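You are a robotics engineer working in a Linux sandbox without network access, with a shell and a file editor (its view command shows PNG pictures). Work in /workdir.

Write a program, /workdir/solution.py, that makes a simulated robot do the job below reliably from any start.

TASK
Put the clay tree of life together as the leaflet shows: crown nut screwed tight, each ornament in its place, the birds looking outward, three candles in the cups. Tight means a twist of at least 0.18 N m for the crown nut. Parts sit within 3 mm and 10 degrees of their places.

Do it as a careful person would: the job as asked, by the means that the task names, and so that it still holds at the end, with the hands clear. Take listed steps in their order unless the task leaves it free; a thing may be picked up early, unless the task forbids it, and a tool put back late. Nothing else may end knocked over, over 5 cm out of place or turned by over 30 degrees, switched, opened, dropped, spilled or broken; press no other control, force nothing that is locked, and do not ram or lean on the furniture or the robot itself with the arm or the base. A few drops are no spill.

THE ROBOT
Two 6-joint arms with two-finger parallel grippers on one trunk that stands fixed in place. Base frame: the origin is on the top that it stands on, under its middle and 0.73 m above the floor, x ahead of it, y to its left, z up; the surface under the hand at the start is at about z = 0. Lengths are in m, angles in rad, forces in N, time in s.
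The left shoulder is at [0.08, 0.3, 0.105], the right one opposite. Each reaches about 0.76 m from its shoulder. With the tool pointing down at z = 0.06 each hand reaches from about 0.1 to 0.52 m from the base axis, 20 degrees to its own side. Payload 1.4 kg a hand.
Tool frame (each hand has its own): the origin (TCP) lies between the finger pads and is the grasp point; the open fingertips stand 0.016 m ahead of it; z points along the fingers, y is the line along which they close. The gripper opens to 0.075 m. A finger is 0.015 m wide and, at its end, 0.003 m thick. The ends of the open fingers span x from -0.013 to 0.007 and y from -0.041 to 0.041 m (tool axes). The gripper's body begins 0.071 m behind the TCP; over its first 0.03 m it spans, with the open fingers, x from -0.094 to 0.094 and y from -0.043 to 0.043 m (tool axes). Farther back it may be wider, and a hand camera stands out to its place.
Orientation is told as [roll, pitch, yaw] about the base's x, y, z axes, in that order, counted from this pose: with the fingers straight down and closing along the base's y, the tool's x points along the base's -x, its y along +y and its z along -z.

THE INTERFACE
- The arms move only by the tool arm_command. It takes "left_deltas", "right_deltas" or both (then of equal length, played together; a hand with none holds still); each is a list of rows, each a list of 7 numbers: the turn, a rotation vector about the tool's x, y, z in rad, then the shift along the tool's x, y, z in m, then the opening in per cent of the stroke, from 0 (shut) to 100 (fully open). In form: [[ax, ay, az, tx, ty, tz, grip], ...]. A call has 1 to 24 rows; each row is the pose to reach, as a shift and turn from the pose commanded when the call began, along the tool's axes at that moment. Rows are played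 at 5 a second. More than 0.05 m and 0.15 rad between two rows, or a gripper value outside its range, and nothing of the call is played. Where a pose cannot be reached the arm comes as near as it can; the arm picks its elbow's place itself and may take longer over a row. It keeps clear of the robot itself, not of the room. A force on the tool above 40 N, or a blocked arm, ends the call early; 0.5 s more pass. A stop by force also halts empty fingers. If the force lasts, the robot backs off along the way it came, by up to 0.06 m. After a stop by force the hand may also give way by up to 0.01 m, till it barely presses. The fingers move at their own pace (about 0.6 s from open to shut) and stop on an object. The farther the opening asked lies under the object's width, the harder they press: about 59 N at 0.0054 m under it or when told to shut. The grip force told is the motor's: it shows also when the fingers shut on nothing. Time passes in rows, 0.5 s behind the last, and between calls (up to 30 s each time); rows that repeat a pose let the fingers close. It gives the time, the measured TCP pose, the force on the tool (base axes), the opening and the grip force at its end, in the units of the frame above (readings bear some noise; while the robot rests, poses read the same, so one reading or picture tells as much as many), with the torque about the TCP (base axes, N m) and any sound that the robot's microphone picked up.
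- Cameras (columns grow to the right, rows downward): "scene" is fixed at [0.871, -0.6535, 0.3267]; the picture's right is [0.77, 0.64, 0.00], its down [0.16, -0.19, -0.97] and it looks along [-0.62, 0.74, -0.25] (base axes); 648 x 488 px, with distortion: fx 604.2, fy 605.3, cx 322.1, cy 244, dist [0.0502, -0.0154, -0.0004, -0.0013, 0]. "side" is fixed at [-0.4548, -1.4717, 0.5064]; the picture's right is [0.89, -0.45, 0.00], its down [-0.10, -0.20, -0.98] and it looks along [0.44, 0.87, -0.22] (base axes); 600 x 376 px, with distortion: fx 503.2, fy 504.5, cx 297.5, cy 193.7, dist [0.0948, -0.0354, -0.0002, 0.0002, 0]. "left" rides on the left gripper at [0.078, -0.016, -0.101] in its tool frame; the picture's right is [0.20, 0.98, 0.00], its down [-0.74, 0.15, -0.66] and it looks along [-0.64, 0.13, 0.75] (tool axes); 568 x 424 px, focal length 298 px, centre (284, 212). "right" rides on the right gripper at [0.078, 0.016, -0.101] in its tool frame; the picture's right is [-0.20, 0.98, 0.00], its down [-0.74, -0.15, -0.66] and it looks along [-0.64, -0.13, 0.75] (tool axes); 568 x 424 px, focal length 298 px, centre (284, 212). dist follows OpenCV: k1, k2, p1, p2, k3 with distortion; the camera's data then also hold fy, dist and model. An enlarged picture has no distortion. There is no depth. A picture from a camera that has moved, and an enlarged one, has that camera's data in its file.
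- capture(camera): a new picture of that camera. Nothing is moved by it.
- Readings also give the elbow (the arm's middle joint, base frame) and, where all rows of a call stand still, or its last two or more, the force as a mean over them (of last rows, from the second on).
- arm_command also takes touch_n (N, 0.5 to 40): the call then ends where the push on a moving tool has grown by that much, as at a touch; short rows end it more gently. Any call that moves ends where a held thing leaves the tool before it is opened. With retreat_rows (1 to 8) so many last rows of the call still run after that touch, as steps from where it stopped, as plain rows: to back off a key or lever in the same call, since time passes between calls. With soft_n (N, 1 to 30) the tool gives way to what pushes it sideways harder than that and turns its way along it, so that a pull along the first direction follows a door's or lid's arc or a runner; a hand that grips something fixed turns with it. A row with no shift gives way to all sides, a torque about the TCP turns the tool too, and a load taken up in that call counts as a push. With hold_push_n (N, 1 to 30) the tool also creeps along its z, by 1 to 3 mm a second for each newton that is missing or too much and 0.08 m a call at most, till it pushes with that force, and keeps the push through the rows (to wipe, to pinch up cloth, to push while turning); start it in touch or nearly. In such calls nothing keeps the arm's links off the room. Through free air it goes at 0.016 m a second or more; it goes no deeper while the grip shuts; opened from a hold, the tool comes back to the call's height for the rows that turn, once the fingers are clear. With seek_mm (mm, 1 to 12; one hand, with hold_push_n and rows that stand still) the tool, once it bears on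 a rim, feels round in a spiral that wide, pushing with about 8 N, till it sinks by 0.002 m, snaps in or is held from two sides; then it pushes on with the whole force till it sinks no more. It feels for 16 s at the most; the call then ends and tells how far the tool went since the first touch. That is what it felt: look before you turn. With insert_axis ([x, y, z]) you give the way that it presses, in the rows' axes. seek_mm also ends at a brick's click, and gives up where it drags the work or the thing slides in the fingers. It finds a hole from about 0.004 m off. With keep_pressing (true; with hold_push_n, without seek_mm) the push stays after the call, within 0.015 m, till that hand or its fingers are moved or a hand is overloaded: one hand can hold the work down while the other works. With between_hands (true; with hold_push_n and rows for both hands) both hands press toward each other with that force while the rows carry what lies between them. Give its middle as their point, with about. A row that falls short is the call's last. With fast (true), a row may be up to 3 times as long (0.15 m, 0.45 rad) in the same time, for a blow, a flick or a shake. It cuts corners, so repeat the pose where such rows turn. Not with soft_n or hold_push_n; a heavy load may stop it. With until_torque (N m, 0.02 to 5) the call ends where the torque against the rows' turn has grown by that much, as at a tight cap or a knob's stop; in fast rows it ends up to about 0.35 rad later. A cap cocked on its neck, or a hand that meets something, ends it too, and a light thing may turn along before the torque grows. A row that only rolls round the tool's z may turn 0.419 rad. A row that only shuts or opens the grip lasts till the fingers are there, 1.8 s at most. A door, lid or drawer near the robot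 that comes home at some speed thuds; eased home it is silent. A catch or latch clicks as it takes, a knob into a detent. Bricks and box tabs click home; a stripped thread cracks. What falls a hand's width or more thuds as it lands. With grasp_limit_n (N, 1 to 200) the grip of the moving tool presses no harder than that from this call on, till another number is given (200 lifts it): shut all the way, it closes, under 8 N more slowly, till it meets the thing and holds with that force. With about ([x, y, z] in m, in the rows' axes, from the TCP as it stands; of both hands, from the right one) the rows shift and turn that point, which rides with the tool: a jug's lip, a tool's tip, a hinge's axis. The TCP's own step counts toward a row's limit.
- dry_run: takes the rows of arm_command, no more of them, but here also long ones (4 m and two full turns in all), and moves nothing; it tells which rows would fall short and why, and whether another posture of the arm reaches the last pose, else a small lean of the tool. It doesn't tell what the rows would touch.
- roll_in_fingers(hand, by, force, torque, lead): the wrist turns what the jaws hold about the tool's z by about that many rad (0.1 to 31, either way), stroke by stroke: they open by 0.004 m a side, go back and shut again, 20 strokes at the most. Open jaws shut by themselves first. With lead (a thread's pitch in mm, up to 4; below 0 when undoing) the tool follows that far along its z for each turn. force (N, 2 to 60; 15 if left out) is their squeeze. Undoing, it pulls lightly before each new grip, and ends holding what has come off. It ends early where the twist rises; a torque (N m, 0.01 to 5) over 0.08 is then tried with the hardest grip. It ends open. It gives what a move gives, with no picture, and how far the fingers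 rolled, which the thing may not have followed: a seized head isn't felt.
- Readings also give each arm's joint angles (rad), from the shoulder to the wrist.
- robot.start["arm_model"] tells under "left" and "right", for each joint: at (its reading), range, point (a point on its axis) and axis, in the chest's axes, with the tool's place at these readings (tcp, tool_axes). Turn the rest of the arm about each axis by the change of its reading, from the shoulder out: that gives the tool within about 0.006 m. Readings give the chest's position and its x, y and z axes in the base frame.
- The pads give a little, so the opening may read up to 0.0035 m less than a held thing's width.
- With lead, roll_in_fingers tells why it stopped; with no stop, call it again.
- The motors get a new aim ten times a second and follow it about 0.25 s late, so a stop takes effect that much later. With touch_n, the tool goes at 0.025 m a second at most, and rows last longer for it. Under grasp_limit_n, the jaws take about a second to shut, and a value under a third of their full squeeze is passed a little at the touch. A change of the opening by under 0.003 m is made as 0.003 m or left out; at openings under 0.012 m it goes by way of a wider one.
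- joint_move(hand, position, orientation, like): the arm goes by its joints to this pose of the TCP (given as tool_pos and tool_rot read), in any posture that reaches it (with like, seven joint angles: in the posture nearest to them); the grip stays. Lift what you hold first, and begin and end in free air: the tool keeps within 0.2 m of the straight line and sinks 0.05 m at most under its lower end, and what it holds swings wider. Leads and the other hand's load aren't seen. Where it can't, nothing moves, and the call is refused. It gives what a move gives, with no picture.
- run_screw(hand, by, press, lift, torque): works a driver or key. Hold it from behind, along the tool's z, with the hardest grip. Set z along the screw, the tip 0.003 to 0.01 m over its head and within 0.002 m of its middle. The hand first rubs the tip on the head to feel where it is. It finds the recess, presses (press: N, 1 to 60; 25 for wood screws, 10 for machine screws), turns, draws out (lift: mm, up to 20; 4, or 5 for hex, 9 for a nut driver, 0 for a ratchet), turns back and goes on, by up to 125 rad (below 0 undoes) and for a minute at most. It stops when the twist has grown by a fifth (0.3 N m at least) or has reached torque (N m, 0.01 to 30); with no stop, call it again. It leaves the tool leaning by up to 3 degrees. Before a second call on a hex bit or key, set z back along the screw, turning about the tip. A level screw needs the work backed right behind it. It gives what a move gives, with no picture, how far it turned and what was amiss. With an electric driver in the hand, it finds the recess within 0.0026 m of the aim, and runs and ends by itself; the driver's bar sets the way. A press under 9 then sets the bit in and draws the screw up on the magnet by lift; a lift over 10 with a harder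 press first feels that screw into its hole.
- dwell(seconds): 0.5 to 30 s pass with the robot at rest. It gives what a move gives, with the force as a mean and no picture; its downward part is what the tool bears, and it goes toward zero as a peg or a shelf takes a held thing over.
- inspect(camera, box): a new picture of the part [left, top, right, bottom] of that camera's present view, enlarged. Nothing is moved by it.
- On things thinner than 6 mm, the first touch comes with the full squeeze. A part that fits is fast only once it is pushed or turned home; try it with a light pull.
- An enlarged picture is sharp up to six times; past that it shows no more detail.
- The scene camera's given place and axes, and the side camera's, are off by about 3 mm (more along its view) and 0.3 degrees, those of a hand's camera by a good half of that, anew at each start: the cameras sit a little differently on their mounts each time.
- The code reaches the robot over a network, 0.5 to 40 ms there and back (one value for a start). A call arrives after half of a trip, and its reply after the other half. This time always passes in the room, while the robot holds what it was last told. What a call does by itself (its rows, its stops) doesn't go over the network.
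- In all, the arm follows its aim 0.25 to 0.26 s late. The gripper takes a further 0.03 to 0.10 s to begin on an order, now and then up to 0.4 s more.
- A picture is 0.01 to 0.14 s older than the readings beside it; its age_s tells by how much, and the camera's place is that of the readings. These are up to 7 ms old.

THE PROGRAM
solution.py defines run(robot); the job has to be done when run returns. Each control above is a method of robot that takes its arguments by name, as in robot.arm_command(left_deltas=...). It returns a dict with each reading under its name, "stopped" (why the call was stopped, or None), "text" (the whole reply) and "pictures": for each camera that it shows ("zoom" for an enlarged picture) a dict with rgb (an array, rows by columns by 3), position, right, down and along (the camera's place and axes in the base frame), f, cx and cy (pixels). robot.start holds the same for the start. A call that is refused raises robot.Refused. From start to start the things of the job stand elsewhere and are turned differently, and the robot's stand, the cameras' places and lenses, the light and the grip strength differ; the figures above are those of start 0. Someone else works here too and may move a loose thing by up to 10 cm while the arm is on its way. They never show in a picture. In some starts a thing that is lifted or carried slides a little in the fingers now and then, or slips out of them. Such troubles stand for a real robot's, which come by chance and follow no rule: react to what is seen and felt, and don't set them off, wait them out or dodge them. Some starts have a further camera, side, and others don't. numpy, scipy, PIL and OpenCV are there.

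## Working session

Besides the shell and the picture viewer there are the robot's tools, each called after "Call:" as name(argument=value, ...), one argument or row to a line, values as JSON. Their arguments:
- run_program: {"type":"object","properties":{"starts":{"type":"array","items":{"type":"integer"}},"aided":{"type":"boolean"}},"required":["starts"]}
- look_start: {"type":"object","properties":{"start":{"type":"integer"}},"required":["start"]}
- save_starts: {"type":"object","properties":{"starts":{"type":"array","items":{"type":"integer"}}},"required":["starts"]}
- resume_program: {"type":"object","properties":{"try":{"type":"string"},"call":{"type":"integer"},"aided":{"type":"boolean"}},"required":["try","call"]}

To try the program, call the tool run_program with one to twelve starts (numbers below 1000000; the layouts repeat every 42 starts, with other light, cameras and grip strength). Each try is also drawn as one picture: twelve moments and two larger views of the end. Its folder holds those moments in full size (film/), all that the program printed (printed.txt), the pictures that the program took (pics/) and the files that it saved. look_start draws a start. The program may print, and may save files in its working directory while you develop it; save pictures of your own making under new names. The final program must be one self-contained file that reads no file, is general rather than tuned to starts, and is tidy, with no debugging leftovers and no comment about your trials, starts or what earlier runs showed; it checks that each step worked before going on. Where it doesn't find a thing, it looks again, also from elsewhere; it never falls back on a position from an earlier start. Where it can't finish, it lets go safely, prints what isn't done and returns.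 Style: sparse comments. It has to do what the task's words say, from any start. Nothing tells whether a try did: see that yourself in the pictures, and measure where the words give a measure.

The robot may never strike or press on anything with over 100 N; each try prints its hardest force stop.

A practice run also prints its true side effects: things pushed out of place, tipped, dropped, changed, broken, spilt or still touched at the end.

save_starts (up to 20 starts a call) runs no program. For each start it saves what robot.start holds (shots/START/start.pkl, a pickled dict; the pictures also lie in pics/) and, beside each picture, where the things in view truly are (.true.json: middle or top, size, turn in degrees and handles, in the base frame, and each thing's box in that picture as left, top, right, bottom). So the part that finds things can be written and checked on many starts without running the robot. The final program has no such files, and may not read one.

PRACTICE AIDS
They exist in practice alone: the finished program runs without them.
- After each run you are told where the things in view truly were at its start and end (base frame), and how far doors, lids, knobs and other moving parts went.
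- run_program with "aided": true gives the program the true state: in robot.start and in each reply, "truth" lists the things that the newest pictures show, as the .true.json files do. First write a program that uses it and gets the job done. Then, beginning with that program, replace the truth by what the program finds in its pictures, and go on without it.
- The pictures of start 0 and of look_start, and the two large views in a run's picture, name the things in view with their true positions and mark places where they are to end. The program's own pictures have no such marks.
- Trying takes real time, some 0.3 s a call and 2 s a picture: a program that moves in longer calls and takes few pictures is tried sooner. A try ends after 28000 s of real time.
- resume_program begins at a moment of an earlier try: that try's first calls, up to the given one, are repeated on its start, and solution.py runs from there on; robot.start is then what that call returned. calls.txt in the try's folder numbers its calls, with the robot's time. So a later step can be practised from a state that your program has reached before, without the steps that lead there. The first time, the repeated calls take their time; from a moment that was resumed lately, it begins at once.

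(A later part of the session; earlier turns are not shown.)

```bash
cd /workdir && cat src/h_hands.py
```

```text
# ---------------------------------------------------------------- taking, placing and turning

PITCH = 0.001
STEP = 5 * DEG


class Place:
    """Where a part is to sit, on the table or in its host's frame, and how deep it goes in or on.
    Above and below are its neighbours on the trunk; way is how a part was last brought to it."""

    def __init__(self, name, kind, seat, on=None, depth=0.0):
        self.name, self.kind, self.seat, self.on, self.depth = name, kind, seat, on, depth
        self.rise = max(depth + 0.02, 0.025)
        self.part = self.above = self.below = self.way = None

    @property
    def marks(self):
        """The parts by which it is found in a picture, the best first."""
        return [p.part for p in (self.on, self.below) if p and p.part]

    @property
    def pose(self):
        return self.seat if self.on is None else (self.on.part or self.on).pose @ self.seat

    @property
    def askew(self):
        return 0.0 if self.kind.round else wrap(heading(self.part.pose) - heading(self.pose))

    def ways(self):
        """The poses in which the part may be brought, and what each costs. A bird can be turned once it sits."""
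        if self.on is None or len(self.kind.copies) > 1:
            return self.pose @ self.kind.copies, 0.0
        yaws = np.radians(np.arange(-180, 180, 15))
        return self.pose @ pose(spin(2, yaws)), 0.6 * (yaws != 0) + 0.1 * np.abs(yaws)


class Hands(Table):
    """The single acts of the job. Each checks its outcome and raises Trouble if that is amiss."""

    def __init__(self, robot):
        super().__init__(robot)
        self.failures, self.missed = 0, Counter()

    def costs(self, arm, holds, poses, away, things):
        things = things + self.neighbour(arm, [self.other(arm).home])
        batch = 6000 // max(len(poses), 1) + 1
        return np.vstack([stations(arm, holds[k:k + batch], poses, away, things) for k in range(0, len(holds), batch)])

    def rise_for(self, thing):
        """How far a thing has to be lifted to come free."""
        rises = np.array([0.025, 0.04, 0.06, 0.085, 0.115])
        return rises[np.argmax(distances(self.standing(thing), thing.balls + rises[:, None, None] * EZ, 0.0) > 0.006)]

    def exits(self, thing):
        """Shifts that set a thing free: straight up, or sideways where the tree hangs over it."""
        def free(away, things, start=0 * EZ):
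            clear = distances(things, thing.balls + start + np.linspace(0, 1, 10)[:, None, None] * away, 0.0)
            return clear.min() > min(clear[0], 0.005) - 0.0015

        up, tree = self.rise_for(thing) * EZ, [t for t in self.standing(thing) if t.host]
        if free(up, tree):
            return [up]
        sideways = np.c_[disc(0, 0, 0.055), np.full(12, 0.006)]
        return [d for d in sideways if free(d, self.standing(thing)) and free(up, tree, d)] or [up]

    def bear(self, arm, goal, height, pace=0.3, tolerance=None, **options):
        """Moves the load straight to this height over a pose; returns by how much it stays above that."""
        T = shifted(arm.load.kind.like(goal, arm.load.pose), height * EZ) @ inv(arm.held)
        self.follow_up(arm, arm.line(T, pace, arm.held[:3, 3], **options))
        if tolerance:
            self.follow_up(arm, arm.settle(T, tolerance, arm.held[:3, 3]))
        return arm.load.pose[2, 3] - goal[2, 3] - height

    def locate(self, views, thing, reaches):
        """Corrects the pose of a thing that is at rest; returns how far it was off."""
        belief, before = information([0.03, 0.03, 0.1], [0.008, 0.008, 0.0025]), thing.centre
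        fit = self.fit(views, thing, belief, reaches)
        if fit.score < 0.45:
            starts = [shifted(thing.pose, d) for d in 0.002 * np.vstack([0 * EZ, np.eye(3), -np.eye(3)])]
            fit = max([fit] + [self.fit(views, thing, belief, NARROW[1:], start) for start in starts], key=lambda f: f.score)
        if fit.score < 0.3:
            if thing.host is None:
                self.forget(thing)
            raise Trouble(f"the {thing.kind.name} is not where it was")
        self.move(thing, fit.pose)
        return norm(thing.centre - before)

    def let_go(self, arm, opening):
        arm.load = None
        arm.jaws(opening)
        arm.line(arm.tool @ pose(None, -BACK * EZ))

    @contextmanager
    def hand_at(self, arm, thing, grasp, width):
        """Brings the open fingers round a thing and yields the tool's pose; unless they take it, they then back off.
        The posture counts as a mishap till all has gone well."""
        planned, fingers = thing.pose, hand_balls(arm.hand, width + SLACK)

        def goal(back=0.0):
            x = gap(planned @ grasp, thing.kind.like(thing.pose, planned) @ grasp)
            T = nudged(planned @ grasp, np.r_[x[:2].clip(-0.04, 0.04), x[2:]])
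            low = (apply(T, fingers[:, :3])[:, 2] - fingers[:, 3]).min()
            return shifted(T, max(0.002 - low, 0) * EZ) @ pose(None, -back * EZ)

        self.park(self.other(arm))
        arm.mishaps.append(arm.solve(goal())[0])
        if not self.visit(arm, arm.solve(goal(BACK))[0], width + SLACK):
            raise NoWay(f"no free way to the {thing.kind.name}")
        views = [self.look(arm, thing.points, 0.015)]
        off = self.locate(views, thing, WIDE)
        q, room = arm.solve(goal())
        if off > 0.012 or room < -0.03 or distances(self.standing(thing), *arm.balls(q[None], width + SLACK))[0] < -0.003:
            raise Trouble(f"the {thing.kind.name} has moved")
        self.follow_up(arm, arm.settle(goal(BACK), 0.003))
        try:
            for back, guard in ((0.02, {}), (0.0, {"touch_n": 20})):
                whole, views[-1].slack = arm.line(goal(back), **guard), 0.0015
                views = [views[-1], self.look(arm, thing.points, 0.008)]
                self.locate(views, thing, NARROW)
                whole = whole and arm.settle(goal(back), 0.0015, tries=2, **guard)
                self.follow_up(arm, whole or back == 0 and norm(gap(arm.tool, goal())[3:]) < 0.004)
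            yield goal()
            arm.mishaps.pop()
        finally:
            if not arm.load:
                self.let_go(arm, width + SLACK)
                if thing.host is None:
                    self.move(thing, thing.kind.settled(thing.pose))

    def pinch(self, arm, width, squeeze):
        arm.jaws(0, squeeze)
        if not max(width - 0.006, 0.001) < arm.opening < width + 0.006:
            self.missed[width] += 1
            raise Trouble("the fingers did not close as they should")

    def take(self, arm, thing, grasp, width):
        hold, things = [Hold(grasp, width, 0)], self.obstacles(thing)
        away = min(self.exits(thing), key=lambda d: self.costs(arm, hold, thing.pose[None], d, things).min())
        with self.hand_at(arm, thing, grasp, width) as goal:
            self.pinch(arm, width, thing.kind.squeeze)
            arm.load, arm.held = thing, inv(goal) @ thing.pose
            arm.held[[0, 2], 3] = (inv(arm.tool) @ thing.pose)[[0, 2], 3]
        self.follow_up(arm, True)
        self.bear(arm, thing.pose, away[2], 0.5)
        if away[:2].any():
            self.bear(arm, shifted(thing.pose, away), -away[2])
        self.look_at_load(arm)

    def fit_load(self, arm, views, reaches):
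        """Finds how the load sits in the fingers, also if it has slid; returns how far its lower end was off."""
        thing, tool = arm.load, arm.tool
        belief = information([0.05, 0.12, 0.05], [0.003, 0.002, 0.003], tool[:3, :3], thing.centre - tool[:3, 3])
        fit, before = self.fit(views, thing, belief, reaches), thing.pose[:3, 3]
        if len(views) == 1:
            unmoved = self.fit(views, thing, 50 * belief, reaches)
            fit = unmoved if unmoved.score > fit.score - 0.08 else fit
        down = tool[:3, :3] @ unit(tool[2, :3] * [-1, 0, -1])
        for enough, tilts, slides in ((0.75, [0], (-7, 7, 14, 21)), (0.4, (-0.25, 0.25), (-7, 0, 7, 14, 21))):
            if fit.score < enough:
                starts = [nudged(thing.pose, np.r_[a * tool[:3, 1], s * MM * down], tool[:3, 3]) for a in tilts for s in slides]
                slid = max((self.fit(views, thing, belief, WIDE[1:], start) for start in starts), key=lambda f: f.score)
                fit = slid if slid.score > fit.score + 0.12 else fit
        if fit.score < 0.25:
            raise Trouble(f"the {thing.kind.name} does not show in the fingers")
        self.move(thing, fit.pose)
        arm.held = inv(tool) @ thing.pose
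        return norm(thing.pose[:3, 3] - before)

    def look_at_load(self, arm):
        self.fit_load(arm, [self.look(arm, arm.load.points, 0.01)], WIDE[1:])

    def holding_costs(self, arm, poses, rise):
        return self.costs(arm, [Hold(inv(arm.held), arm.opening, 0)], poses, rise * EZ, self.obstacles(arm.load))[0]

    def bring(self, arm, place):
        """Carries the load to over a place; returns its pose there in the place's frame."""
        ways, extra = place.ways()
        cost = self.holding_costs(arm, ways, place.rise) + extra
        if np.isinf(cost.min()):
            raise NoWay(f"the {place.kind.name} is not held so that it can be put down there")
        way = ways[np.argmin(cost)]
        self.travel(arm, arm.solve(shifted(way, place.rise * EZ) @ inv(arm.held))[0])
        return inv(place.pose) @ way

    def set_down(self, arm, place):
        """Puts the load on the table. One that may topple or roll has to be found anew."""
        thing = arm.load
        goal = place.pose @ self.bring(arm, place)
        try:
            self.look_at_load(arm)
        except Trouble:
            print(f"the {thing.kind.name} is set down by feel")
        else:
            self.bear(arm, goal, 0.007, tolerance=0.002)
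        goal = thing.kind.like(goal, thing.pose)
        arm.line(shifted(goal, -0.003 * EZ) @ inv(arm.held), 0.2, free=False, rest=2, touch_n=15)
        self.move(thing, goal)
        self.let_go(arm, arm.opening + SLACK)
        if thing.kind.pinned or goal[2, 2] < 0.99:
            return self.forget(thing)
        self.locate([self.look(arm, thing.points, 0.02)], thing, WIDE)
        self.move(thing, thing.kind.settled(thing.pose))

    # ------------------------------------------------------------ on the tree

    def unwatched(self, arm, point):
        """The cost of working at a point too near to the other arm's base for that arm to watch."""
        return np.clip(50 * (0.33 - norm((point - BASE[self.other(arm).hand])[:2])), 0, 2.5)

    def post(self, arm, point, postures, without, square=0.9):
        """Sends the other arm to where it sees a point from the side; returns the arms that watch.
        Square is the sine of the angle wanted between the two cameras' views."""
        eye, own = self.other(arm), point - (arm.forward(postures[0]) @ arm.lens)[:3, 3]
        for far, steep in ((0.45, (8, 40)), (0.65, (5, 70))):
            Q, rays = self.viewpoints(eye, point, 0.17, far, [without], steep, postures, 6000)
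            if len(Q):
                across = np.abs(np.cross(unit(rays * [1, 1, 0]), unit(own * [1, 1, 0]))[:, 2])
                cost = 3 * np.linalg.norm((eye.forward(Q) @ eye.lens)[:, :3, 3] - point, axis=1) - 2 * rays[:, 2]
                cost += 0.3 * np.linalg.norm((Q - eye.q) * JOINT_EFFORT, axis=1) + 4 * np.abs(np.minimum(across, 0.9) - square)
                if any(self.visit(eye, q, may_clear=False) for q in Q[np.argsort(cost)[:3]]):
                    return [arm, eye]
        self.park(eye, False)
        return [arm]

    def follow_host(self, views, host):
        """Takes note if the tree has shifted or the host has turned on the trunk."""
        fit = self.fit(views, host, information([0.002, 0.002, 0.06], [0.004, 0.004, 0.001]), WIDE)
        change = gap(host.pose, host.kind.like(fit.pose, host.pose))
        if fit.score > 0.4 and norm(change[3:5]) + host.kind.radius * abs(change[2]) > 0.0025:
            self.move(self.foot, shifted(self.foot.pose, change[3:] * [1, 1, 0]))
            self.move(host, swivelled(host.pose, change[2]))

    def anchored(self, views, marks):
        """Those views that show one of the marks, each with its camera shifted so that it shows where it is known."""
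        found = []
        for view in map(copy.copy, views):
            view.slack = 5e-5
            for mark in marks:
                fit = self.fit([view], mark, information([0.005, 0.005, 0.01], 0.002), NARROW)
                if fit.score > 0.3:
                    view.pose = mark.pose @ inv(mark.kind.like(fit.pose, mark.pose)) @ view.pose
                    found.append(view)
                    break
        return found

    def sight(self, arms, place, thing, whole):
        """Pictures of a part at its place: close up, or with all of its host, which is then followed."""
        host, mouth = place.on.part, apply(place.pose, place.depth * EZ)
        near = thing.points[np.linalg.norm((thing.points - mouth)[:, :2], axis=1) < 0.07]
        points = np.vstack([thing.points, host.points] if whole else [near, mouth + 0.02 * (CORNERS - EZ / 2)])
        views = [self.look(arm, points, 0.01) for arm in arms]
        if whole:
            for view in views:
                view.slack = 0.001
            self.follow_host(views, host)
        return views

    def watch(self, arms, place, whole=False):
        """Measures the first arm's load against its place's host; returns how far it was off."""
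        views = self.anchored(self.sight(arms, place, arms[0].load, whole), place.marks)
        if not views:
            raise Trouble(f"the {place.on.name} is not where it was")
        return self.fit_load(arms[0], views, WIDE[1:] if whole else NARROW)

    def insert(self, arm, place, retries):
        """Sets the load in or on its place under the eyes of both hands. If it meets the rim, it is tried farther on and
        farther back along its own camera's view, which tells least about that."""
        thing = arm.load
        way = place.way = self.bring(arm, place)
        seated, backed = arm.solve(place.pose @ way @ inv(arm.held) @ pose(np.array([np.eye(3)] * 2), [0 * EZ, -BACK * EZ]))[0]
        mouth = apply(place.pose, (place.depth + 0.002) * EZ)
        arms = self.post(arm, mouth, [arm.q, (arm.q + seated) / 2, seated, backed], thing, 0.65 if retries else 0.9)
        onward = unit((mouth - arm.camera(arm.reading)[:3, 3]) * [1, 1, 0]) @ place.pose[:3, :3]
        self.watch(arms, place, True)
        for step in (0, 0, 1, -1):
            aside = shifted(way, step * (0.002 + 0.0015 * retries) * onward)
            for _ in range(4):
                self.bear(arm, place.pose @ aside, place.depth + 0.0035)
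                if self.watch(arms, place) < 0.0015:
                    break
            self.bear(arm, place.pose @ aside, place.depth + 0.002, tolerance=0.0008)
            if self.descend(arms, place, aside):
                break
            self.bear(arm, thing.pose, place.pose[2, 3] + place.depth + 0.005 - thing.pose[2, 3])
        else:
            raise Trouble(f"the {place.name} does not go in")
        self.let_go(arm, arm.opening + SLACK)
        thing.host, place.part = place.on.part, thing
        self.move(thing, place.pose if len(thing.kind.copies) > 1 else place.pose @ way)
        self.verify(arms, place)

    def descend(self, arms, place, way):
        """Goes down by stages, so that a part that meets a rim presses but lightly; tells whether it got home."""
        for sunk in (0.005, 0.017, 0.1):
            height = max(place.depth - sunk, -0.001)
            allowed = 0.003 if height >= 0 else 0.006
            short = self.bear(arms[0], place.pose @ way, height, 0.25 if sunk < 0.1 else 0.4, free=False)
            if sunk == 0.005 or short > allowed:
                self.watch(arms, place)
                if arms[0].load.pose[2, 3] - place.pose[2, 3] - height > allowed:
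                    return False
            if height < 0:
                return True

    def sits(self, views, place):
        """Whether the pictures show the part on its seat; its turn is taken from them."""
        thing, kind = place.part, place.kind
        self.move(thing, pose(spin(2, heading(thing.pose)), place.pose[:3, 3]))
        views = self.anchored(views, place.marks) or views
        fit = self.fit(views, thing, information([0.06, 0.06, 0.15], [0.0015, 0.0015, 0.004]), NARROW)
        good = fit.score > 0.4 and norm(apply(fit.pose, kind.centre) - thing.centre) < 0.003 and fit.pose[2, 2] > np.cos(8 * DEG)
        if good:
            self.move(thing, pose(spin(2, heading(fit.pose)), place.pose[:3, 3]))
        return good, fit

    def verify(self, arms, place):
        if not self.sits(self.sight(arms, place, place.part, True), place)[0]:
            raise Trouble(f"the {place.name} is not seen on its seat")

    def best_stroke(self, thing, starts, turns, sink=0.0):
        """The arm, grasp, width and turn by which a seated part can be turned farthest toward one of the turns.
        The hand may begin at any of the starts, which are counted in steps round the part."""
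        kind, best = thing.kind, (-np.inf,)
        yaws, things = pose(spin(2, STEP * np.arange(72))), self.obstacles(thing) + [t for t in self.things if t.host is thing]
        for arm, wanted in itertools.product(self.arms, turns):
            cost = self.costs(arm, kind.holds, shifted(thing.pose, -sink * EZ) @ yaws, sink * EZ, things) + self.unease(kind.holds)[:, None]
            steps = int(np.sign(wanted)) * np.arange(min(np.ceil(abs(wanted) / STEP), 33) + 1, dtype=int)
            worst = np.maximum.accumulate(cost[:, (np.array(starts)[:, None] + steps) % 72], 2)
            done = np.minimum(np.abs(steps) * STEP, abs(wanted))
            merit = np.where(steps != 0, 2 * (done - abs(wanted)) + (done == abs(wanted)) - worst, -np.inf)
            merit -= 0.5 * self.unwatched(arm, thing.centre)
            g, start, k = np.unravel_index(np.argmax(merit), merit.shape)
            grasp, width, _ = kind.holds[g]
            best = max(best, (merit.max(), arm, yaws[starts[start]] @ grasp, width, np.sign(wanted) * done[k]), key=lambda b: b[0])
        if len(best) == 1:
            raise NoWay(f"the {kind.name} cannot be turned")
        return best[1:]

    def whim(self, count):
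        """Chance costs that lead to other choices after a failure."""
        return self.rng.uniform(0, 0.25 * min(self.failures, 6), count)

    def unease(self, holds):
        return [hold.awkward + self.missed[hold.width] for hold in holds] + self.whim(len(holds))

    def swivel(self, arm, start, axis, a, b, pace=1.0, **options):
        """Turns the hand from one angle off its start to another, about the upright axis through a point."""
        poses = np.array([swivelled(start, x, axis) for x in np.linspace(a, b, int(abs(b - a) / 0.05) + 2)])
        self.follow_up(arm, arm.follow(np.clip(arm.solve(poses)[0], JOINT_LOW, JOINT_HIGH), pace, **options))

    def face(self, place):
        """Turns a seated part about its axis toward the heading that it should have."""
        thing, wanted = place.part, -place.askew
        other_way = [wanted - 2 * np.pi * np.sign(wanted)] * bool(abs(wanted) > 1)
        arm, grasp, width, by = self.best_stroke(thing, [0], [wanted] + other_way)
        with self.hand_at(arm, thing, grasp, width) as start:
            by -= wrap(wanted + place.askew)
            self.pinch(arm, width, 15)
            self.swivel(arm, start, thing.pose[:3, 3], 0, by, 0.7, free=False, rest=2)
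            self.move(thing, swivelled(thing.pose, gap(start, arm.tool)[2]))
        self.verify([arm], place)

    def follow_crown(self, arms, place):
        """Pictures of the nut, anchored on the part under it. The tree creeps as the nut is turned, and is followed."""
        bough, views = place.below.part, self.sight(arms, place.below, place.part, False)
        for view in views[1:]:
            view.slack = 0.001
        fit = self.fit(views, bough, information([0.005, 0.005, 0.1], [0.003, 0.003, 0.001]), WIDE)
        if fit.score < 0.3:
            raise Trouble(f"the {place.below.name} is not where it was")
        change = gap(bough.pose, fit.pose)
        self.move(self.foot, shifted(swivelled(self.foot.pose, change[2]), change[3:] * [1, 1, 0]))
        return self.anchored(views, [bough])

    def thread_left(self, arms, place):
        """Measures how far the nut stands above the part under it."""
        nut, home = place.part, place.below.pose[2, 3] + place.below.kind.shape[0].points[:, 2].max()
        fit = self.fit(self.follow_crown(arms, place), nut, information(0.03, [0.001, 0.001, 0.003]), NARROW)
        if fit.score < 0.3:
            raise Trouble("the nut is not seen on its thread")
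        left = np.clip(fit.pose[2, 3] - home, 0, 0.007)
        place.seat = shifted(place.seat, (home + left - place.pose[2, 3]) * EZ)
        self.move(nut, shifted(nut.pose, (home + left - nut.pose[2, 3]) * EZ))
        return left

    def nut_dots(self, arm, place):
        """The ten red dots round the nut as a wave in the frame of the part under it: its phase is ten times their turn."""
        for view in self.follow_crown([arm], place):
            frame = pose(place.below.part.pose[:3, :3], [*place.below.part.pose[:2, 3], place.pose[2, 3]])
            eye = apply(inv(frame), view.pose[:3, 3])
            a, z = np.meshgrid(np.arctan2(eye[1], eye[0]) + np.arange(-36, 36) * DEG, [0.025, 0.026, 0.027])
            rgb = view.sample(view.project(apply(frame, np.stack([0.015 * np.cos(a), 0.015 * np.sin(a), z], -1))))
            return np.mean((1 - rgb[..., 1] / (rgb[..., 0] + 1)) * np.exp(10j * a))
        return 0j

    def tighten(self, place):
        """Runs the nut down in long strokes with a light grip, and the last of the way in short steps."""
        nut, left = place.part, 0.007
        arm, grasp, width, by = self.best_stroke(nut, range(72), [-33 * STEP], 0.008)
        with self.hand_at(arm, nut, grasp, width) as start:
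            drop, axis = -by / (2 * np.pi) * PITCH, nut.pose[:3, 3]
            sweep = arm.solve(np.array([swivelled(start, a, axis) for a in np.linspace(0, by, 9)]))[0]
            arms = self.post(arm, nut.centre - 0.012 * EZ, sweep, nut)
            for count in range(int(9 * PITCH / drop)):
                seen = self.thread_left(arms, place)
                if count * drop > 2.5 * PITCH and seen > 5.3 * PITCH:
                    nut.host = place.part = None
                    break
                left = min(seen, left - drop / 2)
                start, axis = shifted(start, nut.pose[:3, 3] - axis), nut.pose[:3, 3]
                self.follow_up(arm, arm.settle(start, 0.0012, tries=1))
                if left > drop + 0.65 * PITCH:
                    self.pinch(arm, width, 8)
                    self.swivel(arm, shifted(start, -0.003 * EZ), axis, 0, by, free=False)
                elif self.firm_up(arm, place, start, width, by):
                    return
                arm.jaws(width + SLACK)
                self.swivel(arm, shifted(start, nut.pose[:3, 3] - axis), nut.pose[:3, 3], by, 0)
        raise Trouble("the nut does not get tight")

    def firm_up(self, arm, place, start, width, by):
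        """One stroke in short steps. Once the nut lags behind a light grip, the hardest one takes over and bears down, so
        that the foot holds on the table. Tells whether the nut then stands, so that the fingers slip or the tree turns along."""
        axis, angles = place.part.pose[:3, 3], np.linspace(0, by, int(-by / (12 * DEG)) + 2)
        self.pinch(arm, width, 10)
        dots, twist, stands, hard = self.nut_dots(arm, place), 0.0, 0, False
        try:
            for a, b in zip(angles, angles[1:]):
                self.swivel(arm, shifted(start, -(0.006 if hard else 0.003) * EZ), axis, a, b, 0.6, free=False)
                torque = arm.reply[arm.hand + "_wrist_torque"][2]
                before, dots, twist = dots, self.nut_dots(arm, place), max(twist, torque)
                clear = min(abs(before), abs(dots)) > 0.03
                share = abs(np.angle(dots / before)) / 10 / (a - b) if clear else 0.5 * (torque < 0.3)
                stands += hard and share < 0.4
                if stands >= (2 if twist > 0.28 else 4):
                    return True
                if share < 0.6 and not hard:
                    hard = True
                    self.pinch(arm, width, 200)
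            return False
        finally:
            arm.line(arm.tool, free=False)
```

```bash
cd /workdir && cat src/i_job.py
```

```text
# ---------------------------------------------------------------- the job

Leg = namedtuple("Leg", "cost arm thing grasp width end")


def leaflet_steps(kinds):
    """The leaflet's steps (mm). The foot's -y is its front and its -x the left."""
    def step(name, kind, host, at, depth, yaw=0.0):
        steps.append(Place(name, kinds[kind], pose(spin(2, yaw), np.array(at) * MM), host, depth * MM))
        return steps[-1]

    steps = []
    base = step("foot", "foot", None, (0, 0, 0), 0)
    sides = (("left", -1), ("right", 1))
    for kind, row, y in (("pomegranate", "front", -41), ("cactus", "back", 41)):
        for side, s in sides:
            step(f"{row} {side} {kind}", kind, base, (36 * s, y, 21.6), 15.3)
    long = step("long bough", "long bough", base, (0, 0, 50.5), 98.5)
    for kind, (side, s) in zip(("pink flower", "orange flower"), sides):
        step(kind, kind, long, (90 * s, 0, 18.5), 15.3)
    middle = step("bead", "bead", base, (0, 0, 76.3), 72.7)
    short = step("short bough", "short bough", base, (0, 0, 112.2), 36.8)
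    crown = step("crown nut", "crown nut", base, (0, 0, 144), 5)
    for low, high in ((long, middle), (middle, short), (short, crown)):
        low.above, high.below = high, low
    for kind, (side, s) in zip(("teal bird", "yellow bird"), sides):
        step(kind, kind, short, (52 * s, 0, 26.5), 15, np.pi * (s < 0))
    step("top candle", "candle", crown, (0, 0, 18), 16)
    for side, s in sides:
        step(f"{side} candle", "candle", long, (135 * s, 0, 38), 16)
    return steps


class Job(Hands):
    """Chooses the acts, and takes stock after a trouble."""

    def __init__(self, robot):
        super().__init__(robot)
        self.steps = leaflet_steps(self.kinds)
        self.named = {place.name: place for place in self.steps}
        self.kit = [place.kind for place in self.steps]
        self.surveyed = self.stand_chosen = self.tight = self.reviewed = False
        self.turns = Counter()

    def loose(self):
        return [t for t in self.things if t.host is None and t is not self.foot]

    def ghosts(self, before=None):
        """The parts that are still to come, up to a place."""
        return [Thing(p.kind, p.pose) for p in itertools.takewhile(lambda p: p is not before, self.steps) if not p.part]

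    def swept(self):
        """Where the long bough may get to when the tree turns along with the nut."""
        place = self.named["long bough"]
        return [Thing(place.kind, swivelled(place.pose, -a * DEG)) for a in (15, 30, 45) if not self.tight]

    def free_spots(self, thing, count):
        """Random lays on the table, away from everything and from the tree to come."""
        kind, rng, same = thing.kind, self.rng, thing.kind.resting(thing.pose[:3, :3])
        lays, rests, laid = map(np.array, zip(*kind.lays, (same, same, 6.5)))
        pick = rng.integers(len(lays), size=20 * count)
        at = rng.uniform([0.13, -0.5, 0], [0.48, 0.5, 0], (len(pick), 3))
        frames = pose(spin(2, rng.uniform(0, 2 * np.pi, len(pick))), at)
        spots, rests = frames @ lays[pick], frames @ rests[pick]
        ghosts = [g for g in self.ghosts() + self.swept() if thing is not self.foot]
        X = apply(spots, kind.balls[::3])
        free = (distances(self.standing(thing) + ghosts, X, 0.0) > 0.032) & (beyond(self.yard, X).max(1) < 0.01)
        free = np.flatnonzero(free)[:count]
        crowd = 0.04 - distances([t for t in self.loose() if t is not thing], at[free, None], 0.05)
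        return spots[free], rests[free], laid[pick[free]] + 15 * crowd

    def route(self, thing, place, direct, batches, without=()):
        """The first leg of the cheapest way to a place: straight there, or to a spot from where it goes on better."""
        kind, things = thing.kind, self.obstacles(thing, *without)
        ways, extra = place.ways()
        later = things + self.ghosts(place)
        holds = kind.holds + (kind.spare_holds(thing.pose) if batches and thing.pose[2, 2] < 0.9 else [])
        unease = self.unease(holds)
        taking = np.min([[self.costs(arm, holds, thing.pose @ kind.copies, away, things) for arm in self.arms]
                         for away in self.exits(thing)], 0)
        take = taking.min(2) + unease + self.whim((2, 1))
        put = np.array([(self.costs(arm, holds, ways, place.rise * EZ, later) + extra).min(1) for arm in self.arms])
        put += [[self.unwatched(arm, place.pose[:3, 3]) * bool(place.on)] for arm in self.arms]
        put[:, len(kind.holds):] = np.inf

        def at(spots, other_end):
            poses = (spots[:, None] @ kind.copies).reshape(-1, 4, 4)
            cost = np.full((*take.shape, len(poses)), np.inf)
            for arm, row, wanted in zip(self.arms, cost, np.isfinite(other_end)):
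                if wanted.any():
                    row[wanted] = self.costs(arm, list(itertools.compress(holds, wanted)), poses, 0.025 * EZ, later)
            return cost.reshape(*take.shape, len(spots), len(kind.copies)).min(3)

        totals, ends = [take + put + (0 if direct else np.inf)], [place]
        hopeless = np.isinf(take.min()) or direct and np.isinf(put.min())
        for _ in range(0 if hopeless else batches):
            spots, rests, laid = self.free_spots(thing, 40)
            there, again = at(spots, take), at(rests, put)
            onward = (again + (put + unease)[..., None]).min((0, 1))
            onward = np.minimum(onward, 9 + 2 * np.minimum(there, again).min(1).clip(0, 2).sum(0))
            totals += list(np.moveaxis(take[..., None] + there + onward + laid + 1.0, 2, 0))
            ends += [Place("free spot", kind, spot) for spot in spots]
            if np.min(totals) < 6.5:
                break
        k, a, g = np.unravel_index(np.argmin(totals), np.shape(totals))
        return Leg(totals[k][a, g], self.arms[a], thing, kind.copies[np.argmin(taking[a, g])] @ holds[g].grasp, holds[g].width, ends[k])

    def carry(self, leg):
        self.take(leg.arm, leg.thing, leg.grasp, leg.width)
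        if leg.end.on is None:
            self.set_down(leg.arm, leg.end)
            return self.seek(0.06)
        for retries in range(3):
            try:
                return self.insert(leg.arm, leg.end, retries)
            except Trouble as trouble:
                if not leg.arm.load or retries == 2 or isinstance(trouble, NoWay):
                    raise
            self.withdraw(leg.arm)
            self.find_foot()
            self.look_at_load(leg.arm)

    def shut_in(self, thing, ghost):
        """Whether a part to come would touch a loose thing or keep the hands from it."""
        def access(holds, things):
            return min(self.costs(arm, holds, thing.pose @ thing.kind.copies, 0.025 * EZ, things).min() for arm in self.arms)

        if norm(thing.centre - ghost.centre) > thing.kind.radius + ghost.kind.radius + 0.1:
            return False
        if distances([ghost], thing.balls[None], 0.0)[0] < 0.006 + 0.12 * ghost.kind.radius:
            return True
        rest = self.fixed() + [t for t in self.things if t.host or t is self.foot and t.kind is not ghost.kind]
        holds = thing.kind.holds
        if np.isinf(access(holds, rest)):
            holds = holds + thing.kind.spare_holds(thing.pose)
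        cost = access(holds, rest + [ghost])
        return cost > 2.5 and cost > access(holds, rest) + 1

    def move_aside(self, things):
        """Moves the first of the things that can be moved; tells whether there was one."""
        for thing in things:
            leg = self.route(thing, next(p for p in self.steps[::-1] if p.kind is thing.kind), False, 3)
            if np.isfinite(leg.cost):
                self.carry(leg)
                return True
        return False

    def fill(self, place):
        """Makes one move toward filling a place."""
        if not any(t.kind is place.kind for t in self.things if t.host is None):
            self.seek(0.45)
        parts, ghost = [t for t in self.things if t.kind is place.kind and t.host is None], Thing(place.kind, place.pose)
        others = [t for t in self.loose() if t not in parts]
        if not parts:
            raise Trouble(f"no {place.kind.name} is to be found")
        if self.move_aside(t for t in others if self.shut_in(t, ghost)):
            return
        if any(distances([ghost], t.balls[None], 0.0)[0] < 0.002 for t in others):
            raise NoWay("a thing that cannot be moved is in the way")
        for batches, enough in ((0, 4.5), (4, 8.0)):
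            leg = min((self.route(t, place, True, batches) for t in parts), key=lambda leg: leg.cost)
            if leg.cost < enough:
                return self.carry(leg)
        near = sorted(others, key=lambda t: min(norm(t.centre - u.centre) for u in parts + [ghost]) - t.kind.radius)
        for without in [[t] for t in near[:8]] + [near[:4]]:
            if any(self.route(t, place, True, 2, without).cost < leg.cost - 2.5 for t in parts) and self.move_aside(without):
                return
        if np.isfinite(leg.cost):
            return self.carry(leg)
        for thing in parts:
            self.forget(thing)
        self.leeway = min(self.leeway + 0.01, 0.03)
        raise NoWay(f"the {place.kind.name} cannot be reached")

    def choose_stand(self):
        """Where the foot is to stand: facing the robot, handy for both arms, with little to be cleared away."""
        grid = np.mgrid[0.18:0.42:0.012, -0.42:0.421:0.012, -120:-59:15].reshape(3, -1).T
        facing = pose(spin(2, -np.pi / 2))
        stands = np.concatenate([[self.foot.kind.like(self.foot.pose, facing)], pose(spin(2, grid[:, 2] * DEG), grid * [1, 1, 0])])
        x, y, moved = stands[:, 0, 3], stands[:, 1, 3], np.arange(len(stands)) > 0
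        cost = ((x - 0.3) / 0.11) ** 4 + np.hypot(y, 0.1) / 0.08 + ((heading(stands) + np.pi / 2) / 0.7) ** 2 + moved + self.whim(len(x))
        cost += 15 * np.maximum(0.35 - cdist(stands[:, :3, 3], list(BASE.values())).min(1), 0)
        base, boughs = apply(stands, np.zeros((1, 3)) + 0.01 * EZ), apply(stands, np.outer(np.linspace(-0.14, 0.14, 9), EX) + 0.075 * EZ)
        rim = base + np.c_[disc(0, 0, 0.074, 24), np.zeros(24)]
        cost += 50 * moved * (distances(self.fixed(), rim, 0.0) < 0.012) + 50 * (distances(self.fixed(), boughs, 0.025) < 0.015)
        cost += 40 * (0.04 - distances([t for t in self.fixed() if "rack" not in t.kind.name], boughs, 0.11)).clip(0.0)
        cost += 100 * np.maximum(beyond(self.yard, np.hstack([rim, boughs])).max(1) - 0.01, 0)
        for thing in self.loose():
            upright = thing.kind.pinned and thing.pose[2, 2] > 0.9
            local = apply(inv(stands), thing.balls[::4])
            in_way = moved & (np.linalg.norm(local[..., :2], axis=-1).min(1) < 0.095)
            for yaw, name in ((0, "long bough"), (-30, "crown nut")):
                if self.kit.index(thing.kind) > self.steps.index(self.named[name]):
                    in_way |= (np.abs(local @ spin(2, yaw * DEG))[..., :2] < [0.18, 0.045]).all(2).any(1)
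            cost += (0.8 + 1.2 * upright) * in_way
        best = np.argsort(cost)[:300]
        for place in (self.named["long bough"], self.named["short bough"]):
            holds, poses = place.kind.holds, (stands[best, None] @ place.seat @ place.kind.copies).reshape(-1, 4, 4)
            put = np.min([self.costs(arm, holds, poses, place.rise * EZ, self.fixed() + [self.unseen]) for arm in self.arms], 0)
            cost[best] += 2 * (put + self.unease(holds)[:, None]).min(0).reshape(len(best), -1).min(1).clip(0, 20)
        self.steps[0].seat, self.stand_chosen = stands[best[np.argmin(cost[best])]], True

    def stand_foot(self, place):
        if not self.stand_chosen:
            self.choose_stand()
        off = gap(self.foot.kind.like(self.foot.pose, place.pose), place.pose)
        if norm(off[3:]) > 0.015 or abs(off[2]) > 0.15:
            return self.fill(place)
        self.move(self.foot, levelled(self.foot.kind.like(self.foot.pose, place.pose), self.foot.kind.centre / 4))
        if norm(self.foot.pose[:3, 3] - self.arms[0].sightings[-1][3][:3, 3]) > 0.04:
            self.learn_both(3)
        place.part = self.foot

    def screw(self, place):
        if not self.move_aside(t for t in self.loose() if any(self.shut_in(t, ghost) for ghost in self.swept())):
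            self.tighten(place)
            self.tight = True

    def straighten(self, place):
        self.turns[place] += 1
        self.face(place)

    def check(self, place, trusted=True):
        """Looks at a placed part from up to three sides. One that is not on its seat counts as loose or lost."""
        thing, tried = place.part, []
        for arm in sorted(self.arms * 2, key=lambda arm: self.rng.random())[:3]:
            self.park(self.other(arm))
            Q, rays = self.viewpoints(arm, thing.centre, 0.18, 0.45, [thing], (10, 55))
            cost = 0.3 * np.linalg.norm((Q - arm.q) * JOINT_EFFORT, axis=1) + sum(3 * rays @ ray for ray, _ in tried)
            if len(Q) and self.visit(arm, Q[np.argmin(cost)]):
                good, fit = self.sits(self.sight([arm], place, thing, True), place)
                if good:
                    return
                tried.append((rays[np.argmin(cost)], fit))
        if tried or not trusted:
            thing.host, plain = None, [fit for _, fit in tried if fit.score > 0.55]
            if plain:
                self.move(thing, max(plain, key=lambda fit: fit.score).pose)
            else:
                self.forget(thing)
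            for p in self.steps:
                if p.part and p.part.carried_by(thing):
                    p.part = None

    def review(self, _):
        """Looks the finished tree over with both hands, and more closely at what stays in doubt."""
        doubtful, middle = self.steps[1:], self.foot.centre + 0.03 * EZ
        for arm in self.arms:
            self.park(self.other(arm))
            Q, rays = self.viewpoints(arm, middle, 0.3, 0.45, self.things, (25, 55))
            cost = 0.3 * np.linalg.norm((Q - arm.q) * JOINT_EFFORT, axis=1) + 2 * np.abs(rays @ self.foot.pose[:3, 0])
            if len(Q) and self.visit(arm, Q[np.argmin(cost)]):
                view = self.look(arm, np.vstack([p.part.points for p in self.steps]), 0.01)
                doubtful = [p for p in doubtful if not self.sits([view], p)[0]]
        for place in doubtful:
            if place.part:
                self.check(place)
        self.reviewed = self.next_task()[0] == self.review

    # ------------------------------------------------------------ after a trouble

    def withdraw(self, arm):
        """Takes an arm home, with its load if it has one, and sets its command anew."""
        if arm.load and distances(self.standing(arm.load), arm.load.balls[None], 0.0)[0] < 0.004:
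            self.bear(arm, arm.load.pose, self.rise_for(arm.load))
        self.travel(arm, arm.home)
        arm.jump(arm.home)
        self.follow_up(arm, True)

    def lay_aside(self, arm):
        spots, _, laid = self.free_spots(arm.load, 300)
        poses = (spots[:, None] @ arm.load.kind.copies).reshape(-1, 4, 4)
        cost = self.holding_costs(arm, poses, 0.025).reshape(len(spots), -1).min(1) + laid
        self.set_down(arm, Place("free spot", arm.load.kind, spots[np.argmin(cost)]))

    def seek(self, spread):
        """Looks for what is lost: first in the places where it may have dropped in, then on the table."""
        if not self.missing():
            return
        near = self.lost_at
        for place in self.steps[1:]:
            if place.way is not None and not place.part and place.on.part and place.kind in self.missing():
                place.part = Thing(place.kind, place.pose @ place.way)
                place.part.host = place.on.part
                self.things.append(place.part)
                self.check(place, False)
        self.shades = self.ghosts() if self.steps[0].part else []
        try:
            with self.wary(0.085):
                self.search(near, spread)
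        finally:
            self.shades = []
        self.fence_in()

    def recover(self, place):
        """Frees the hands, then finds again the foot, the part last worked on and whatever is lost."""
        with self.wary(0.085):
            for arm in sorted(self.arms, key=lambda arm: arm.load is not None):
                self.withdraw(arm)
        self.find_foot()
        for arm in self.arms:
            if arm.load:
                self.lay_aside(arm)
        if place.on and place.part:
            self.check(place)
        if self.surveyed:
            self.seek(0.12)
        self.stand_chosen = False

    # ------------------------------------------------------------ the course of the work

    def begin(self, _):
        for arm in self.arms:
            arm.jump(arm.home)
        self.survey()
        self.surveyed = True

    def next_task(self):
        if not self.surveyed:
            return self.begin, self.steps[0]
        for place in self.steps:
            if not place.part:
                return (self.fill if place.on else self.stand_foot), place
            if place is self.named["crown nut"] and not self.tight:
                return self.screw, place
            free_to_turn = self.turns[place] < 8 if place.above is None else self.turns[place] < 2 and not place.above.part
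            if place.on and free_to_turn and abs(place.askew) > 4.5 * DEG:
                return self.straighten, place
        return self.review, self.steps[0]

    def work(self):
        """Works through the steps, trying other ways after a trouble, till all is done or it has been tried enough."""
        acts, troubles, shaken = Counter(), Counter(), None
        while not self.reviewed and sum(troubles.values()) < 50:
            task, place = (self.recover, shaken) if shaken else self.next_task()
            acts[place] += 1
            if acts[place] > 40 or troubles[place] > 12:
                break
            self.failures = troubles[place]
            if not self.failures:
                self.leeway, self.arms[0].mishaps, self.arms[1].mishaps = 0.0, [], []
            try:
                task(place)
                shaken = None
            except (Trouble, self.robot.Refused) as trouble:
                print(f"{place.name}: {trouble}")
                troubles[place] += 1
                shaken = place

    def finish(self):
        """Lets go of what is still held, takes the hands away and tells what is not done."""
        for arm in self.arms:
            with suppress(Trouble, self.robot.Refused):
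                if arm.load:
                    self.lay_aside(arm)
            with suppress(Trouble, self.robot.Refused):
                self.park(arm)
        left = [p.name for p in self.steps if not p.part or p.on and abs(p.askew) > 10 * DEG]
        left += ["tightening the crown nut"] * (not self.tight)
        print("Not done: " + ", ".join(left) if left else "The tree of life is put together.")


def run(robot):
    job = Job(robot)
    try:
        job.work()
    finally:
        job.finish()
```

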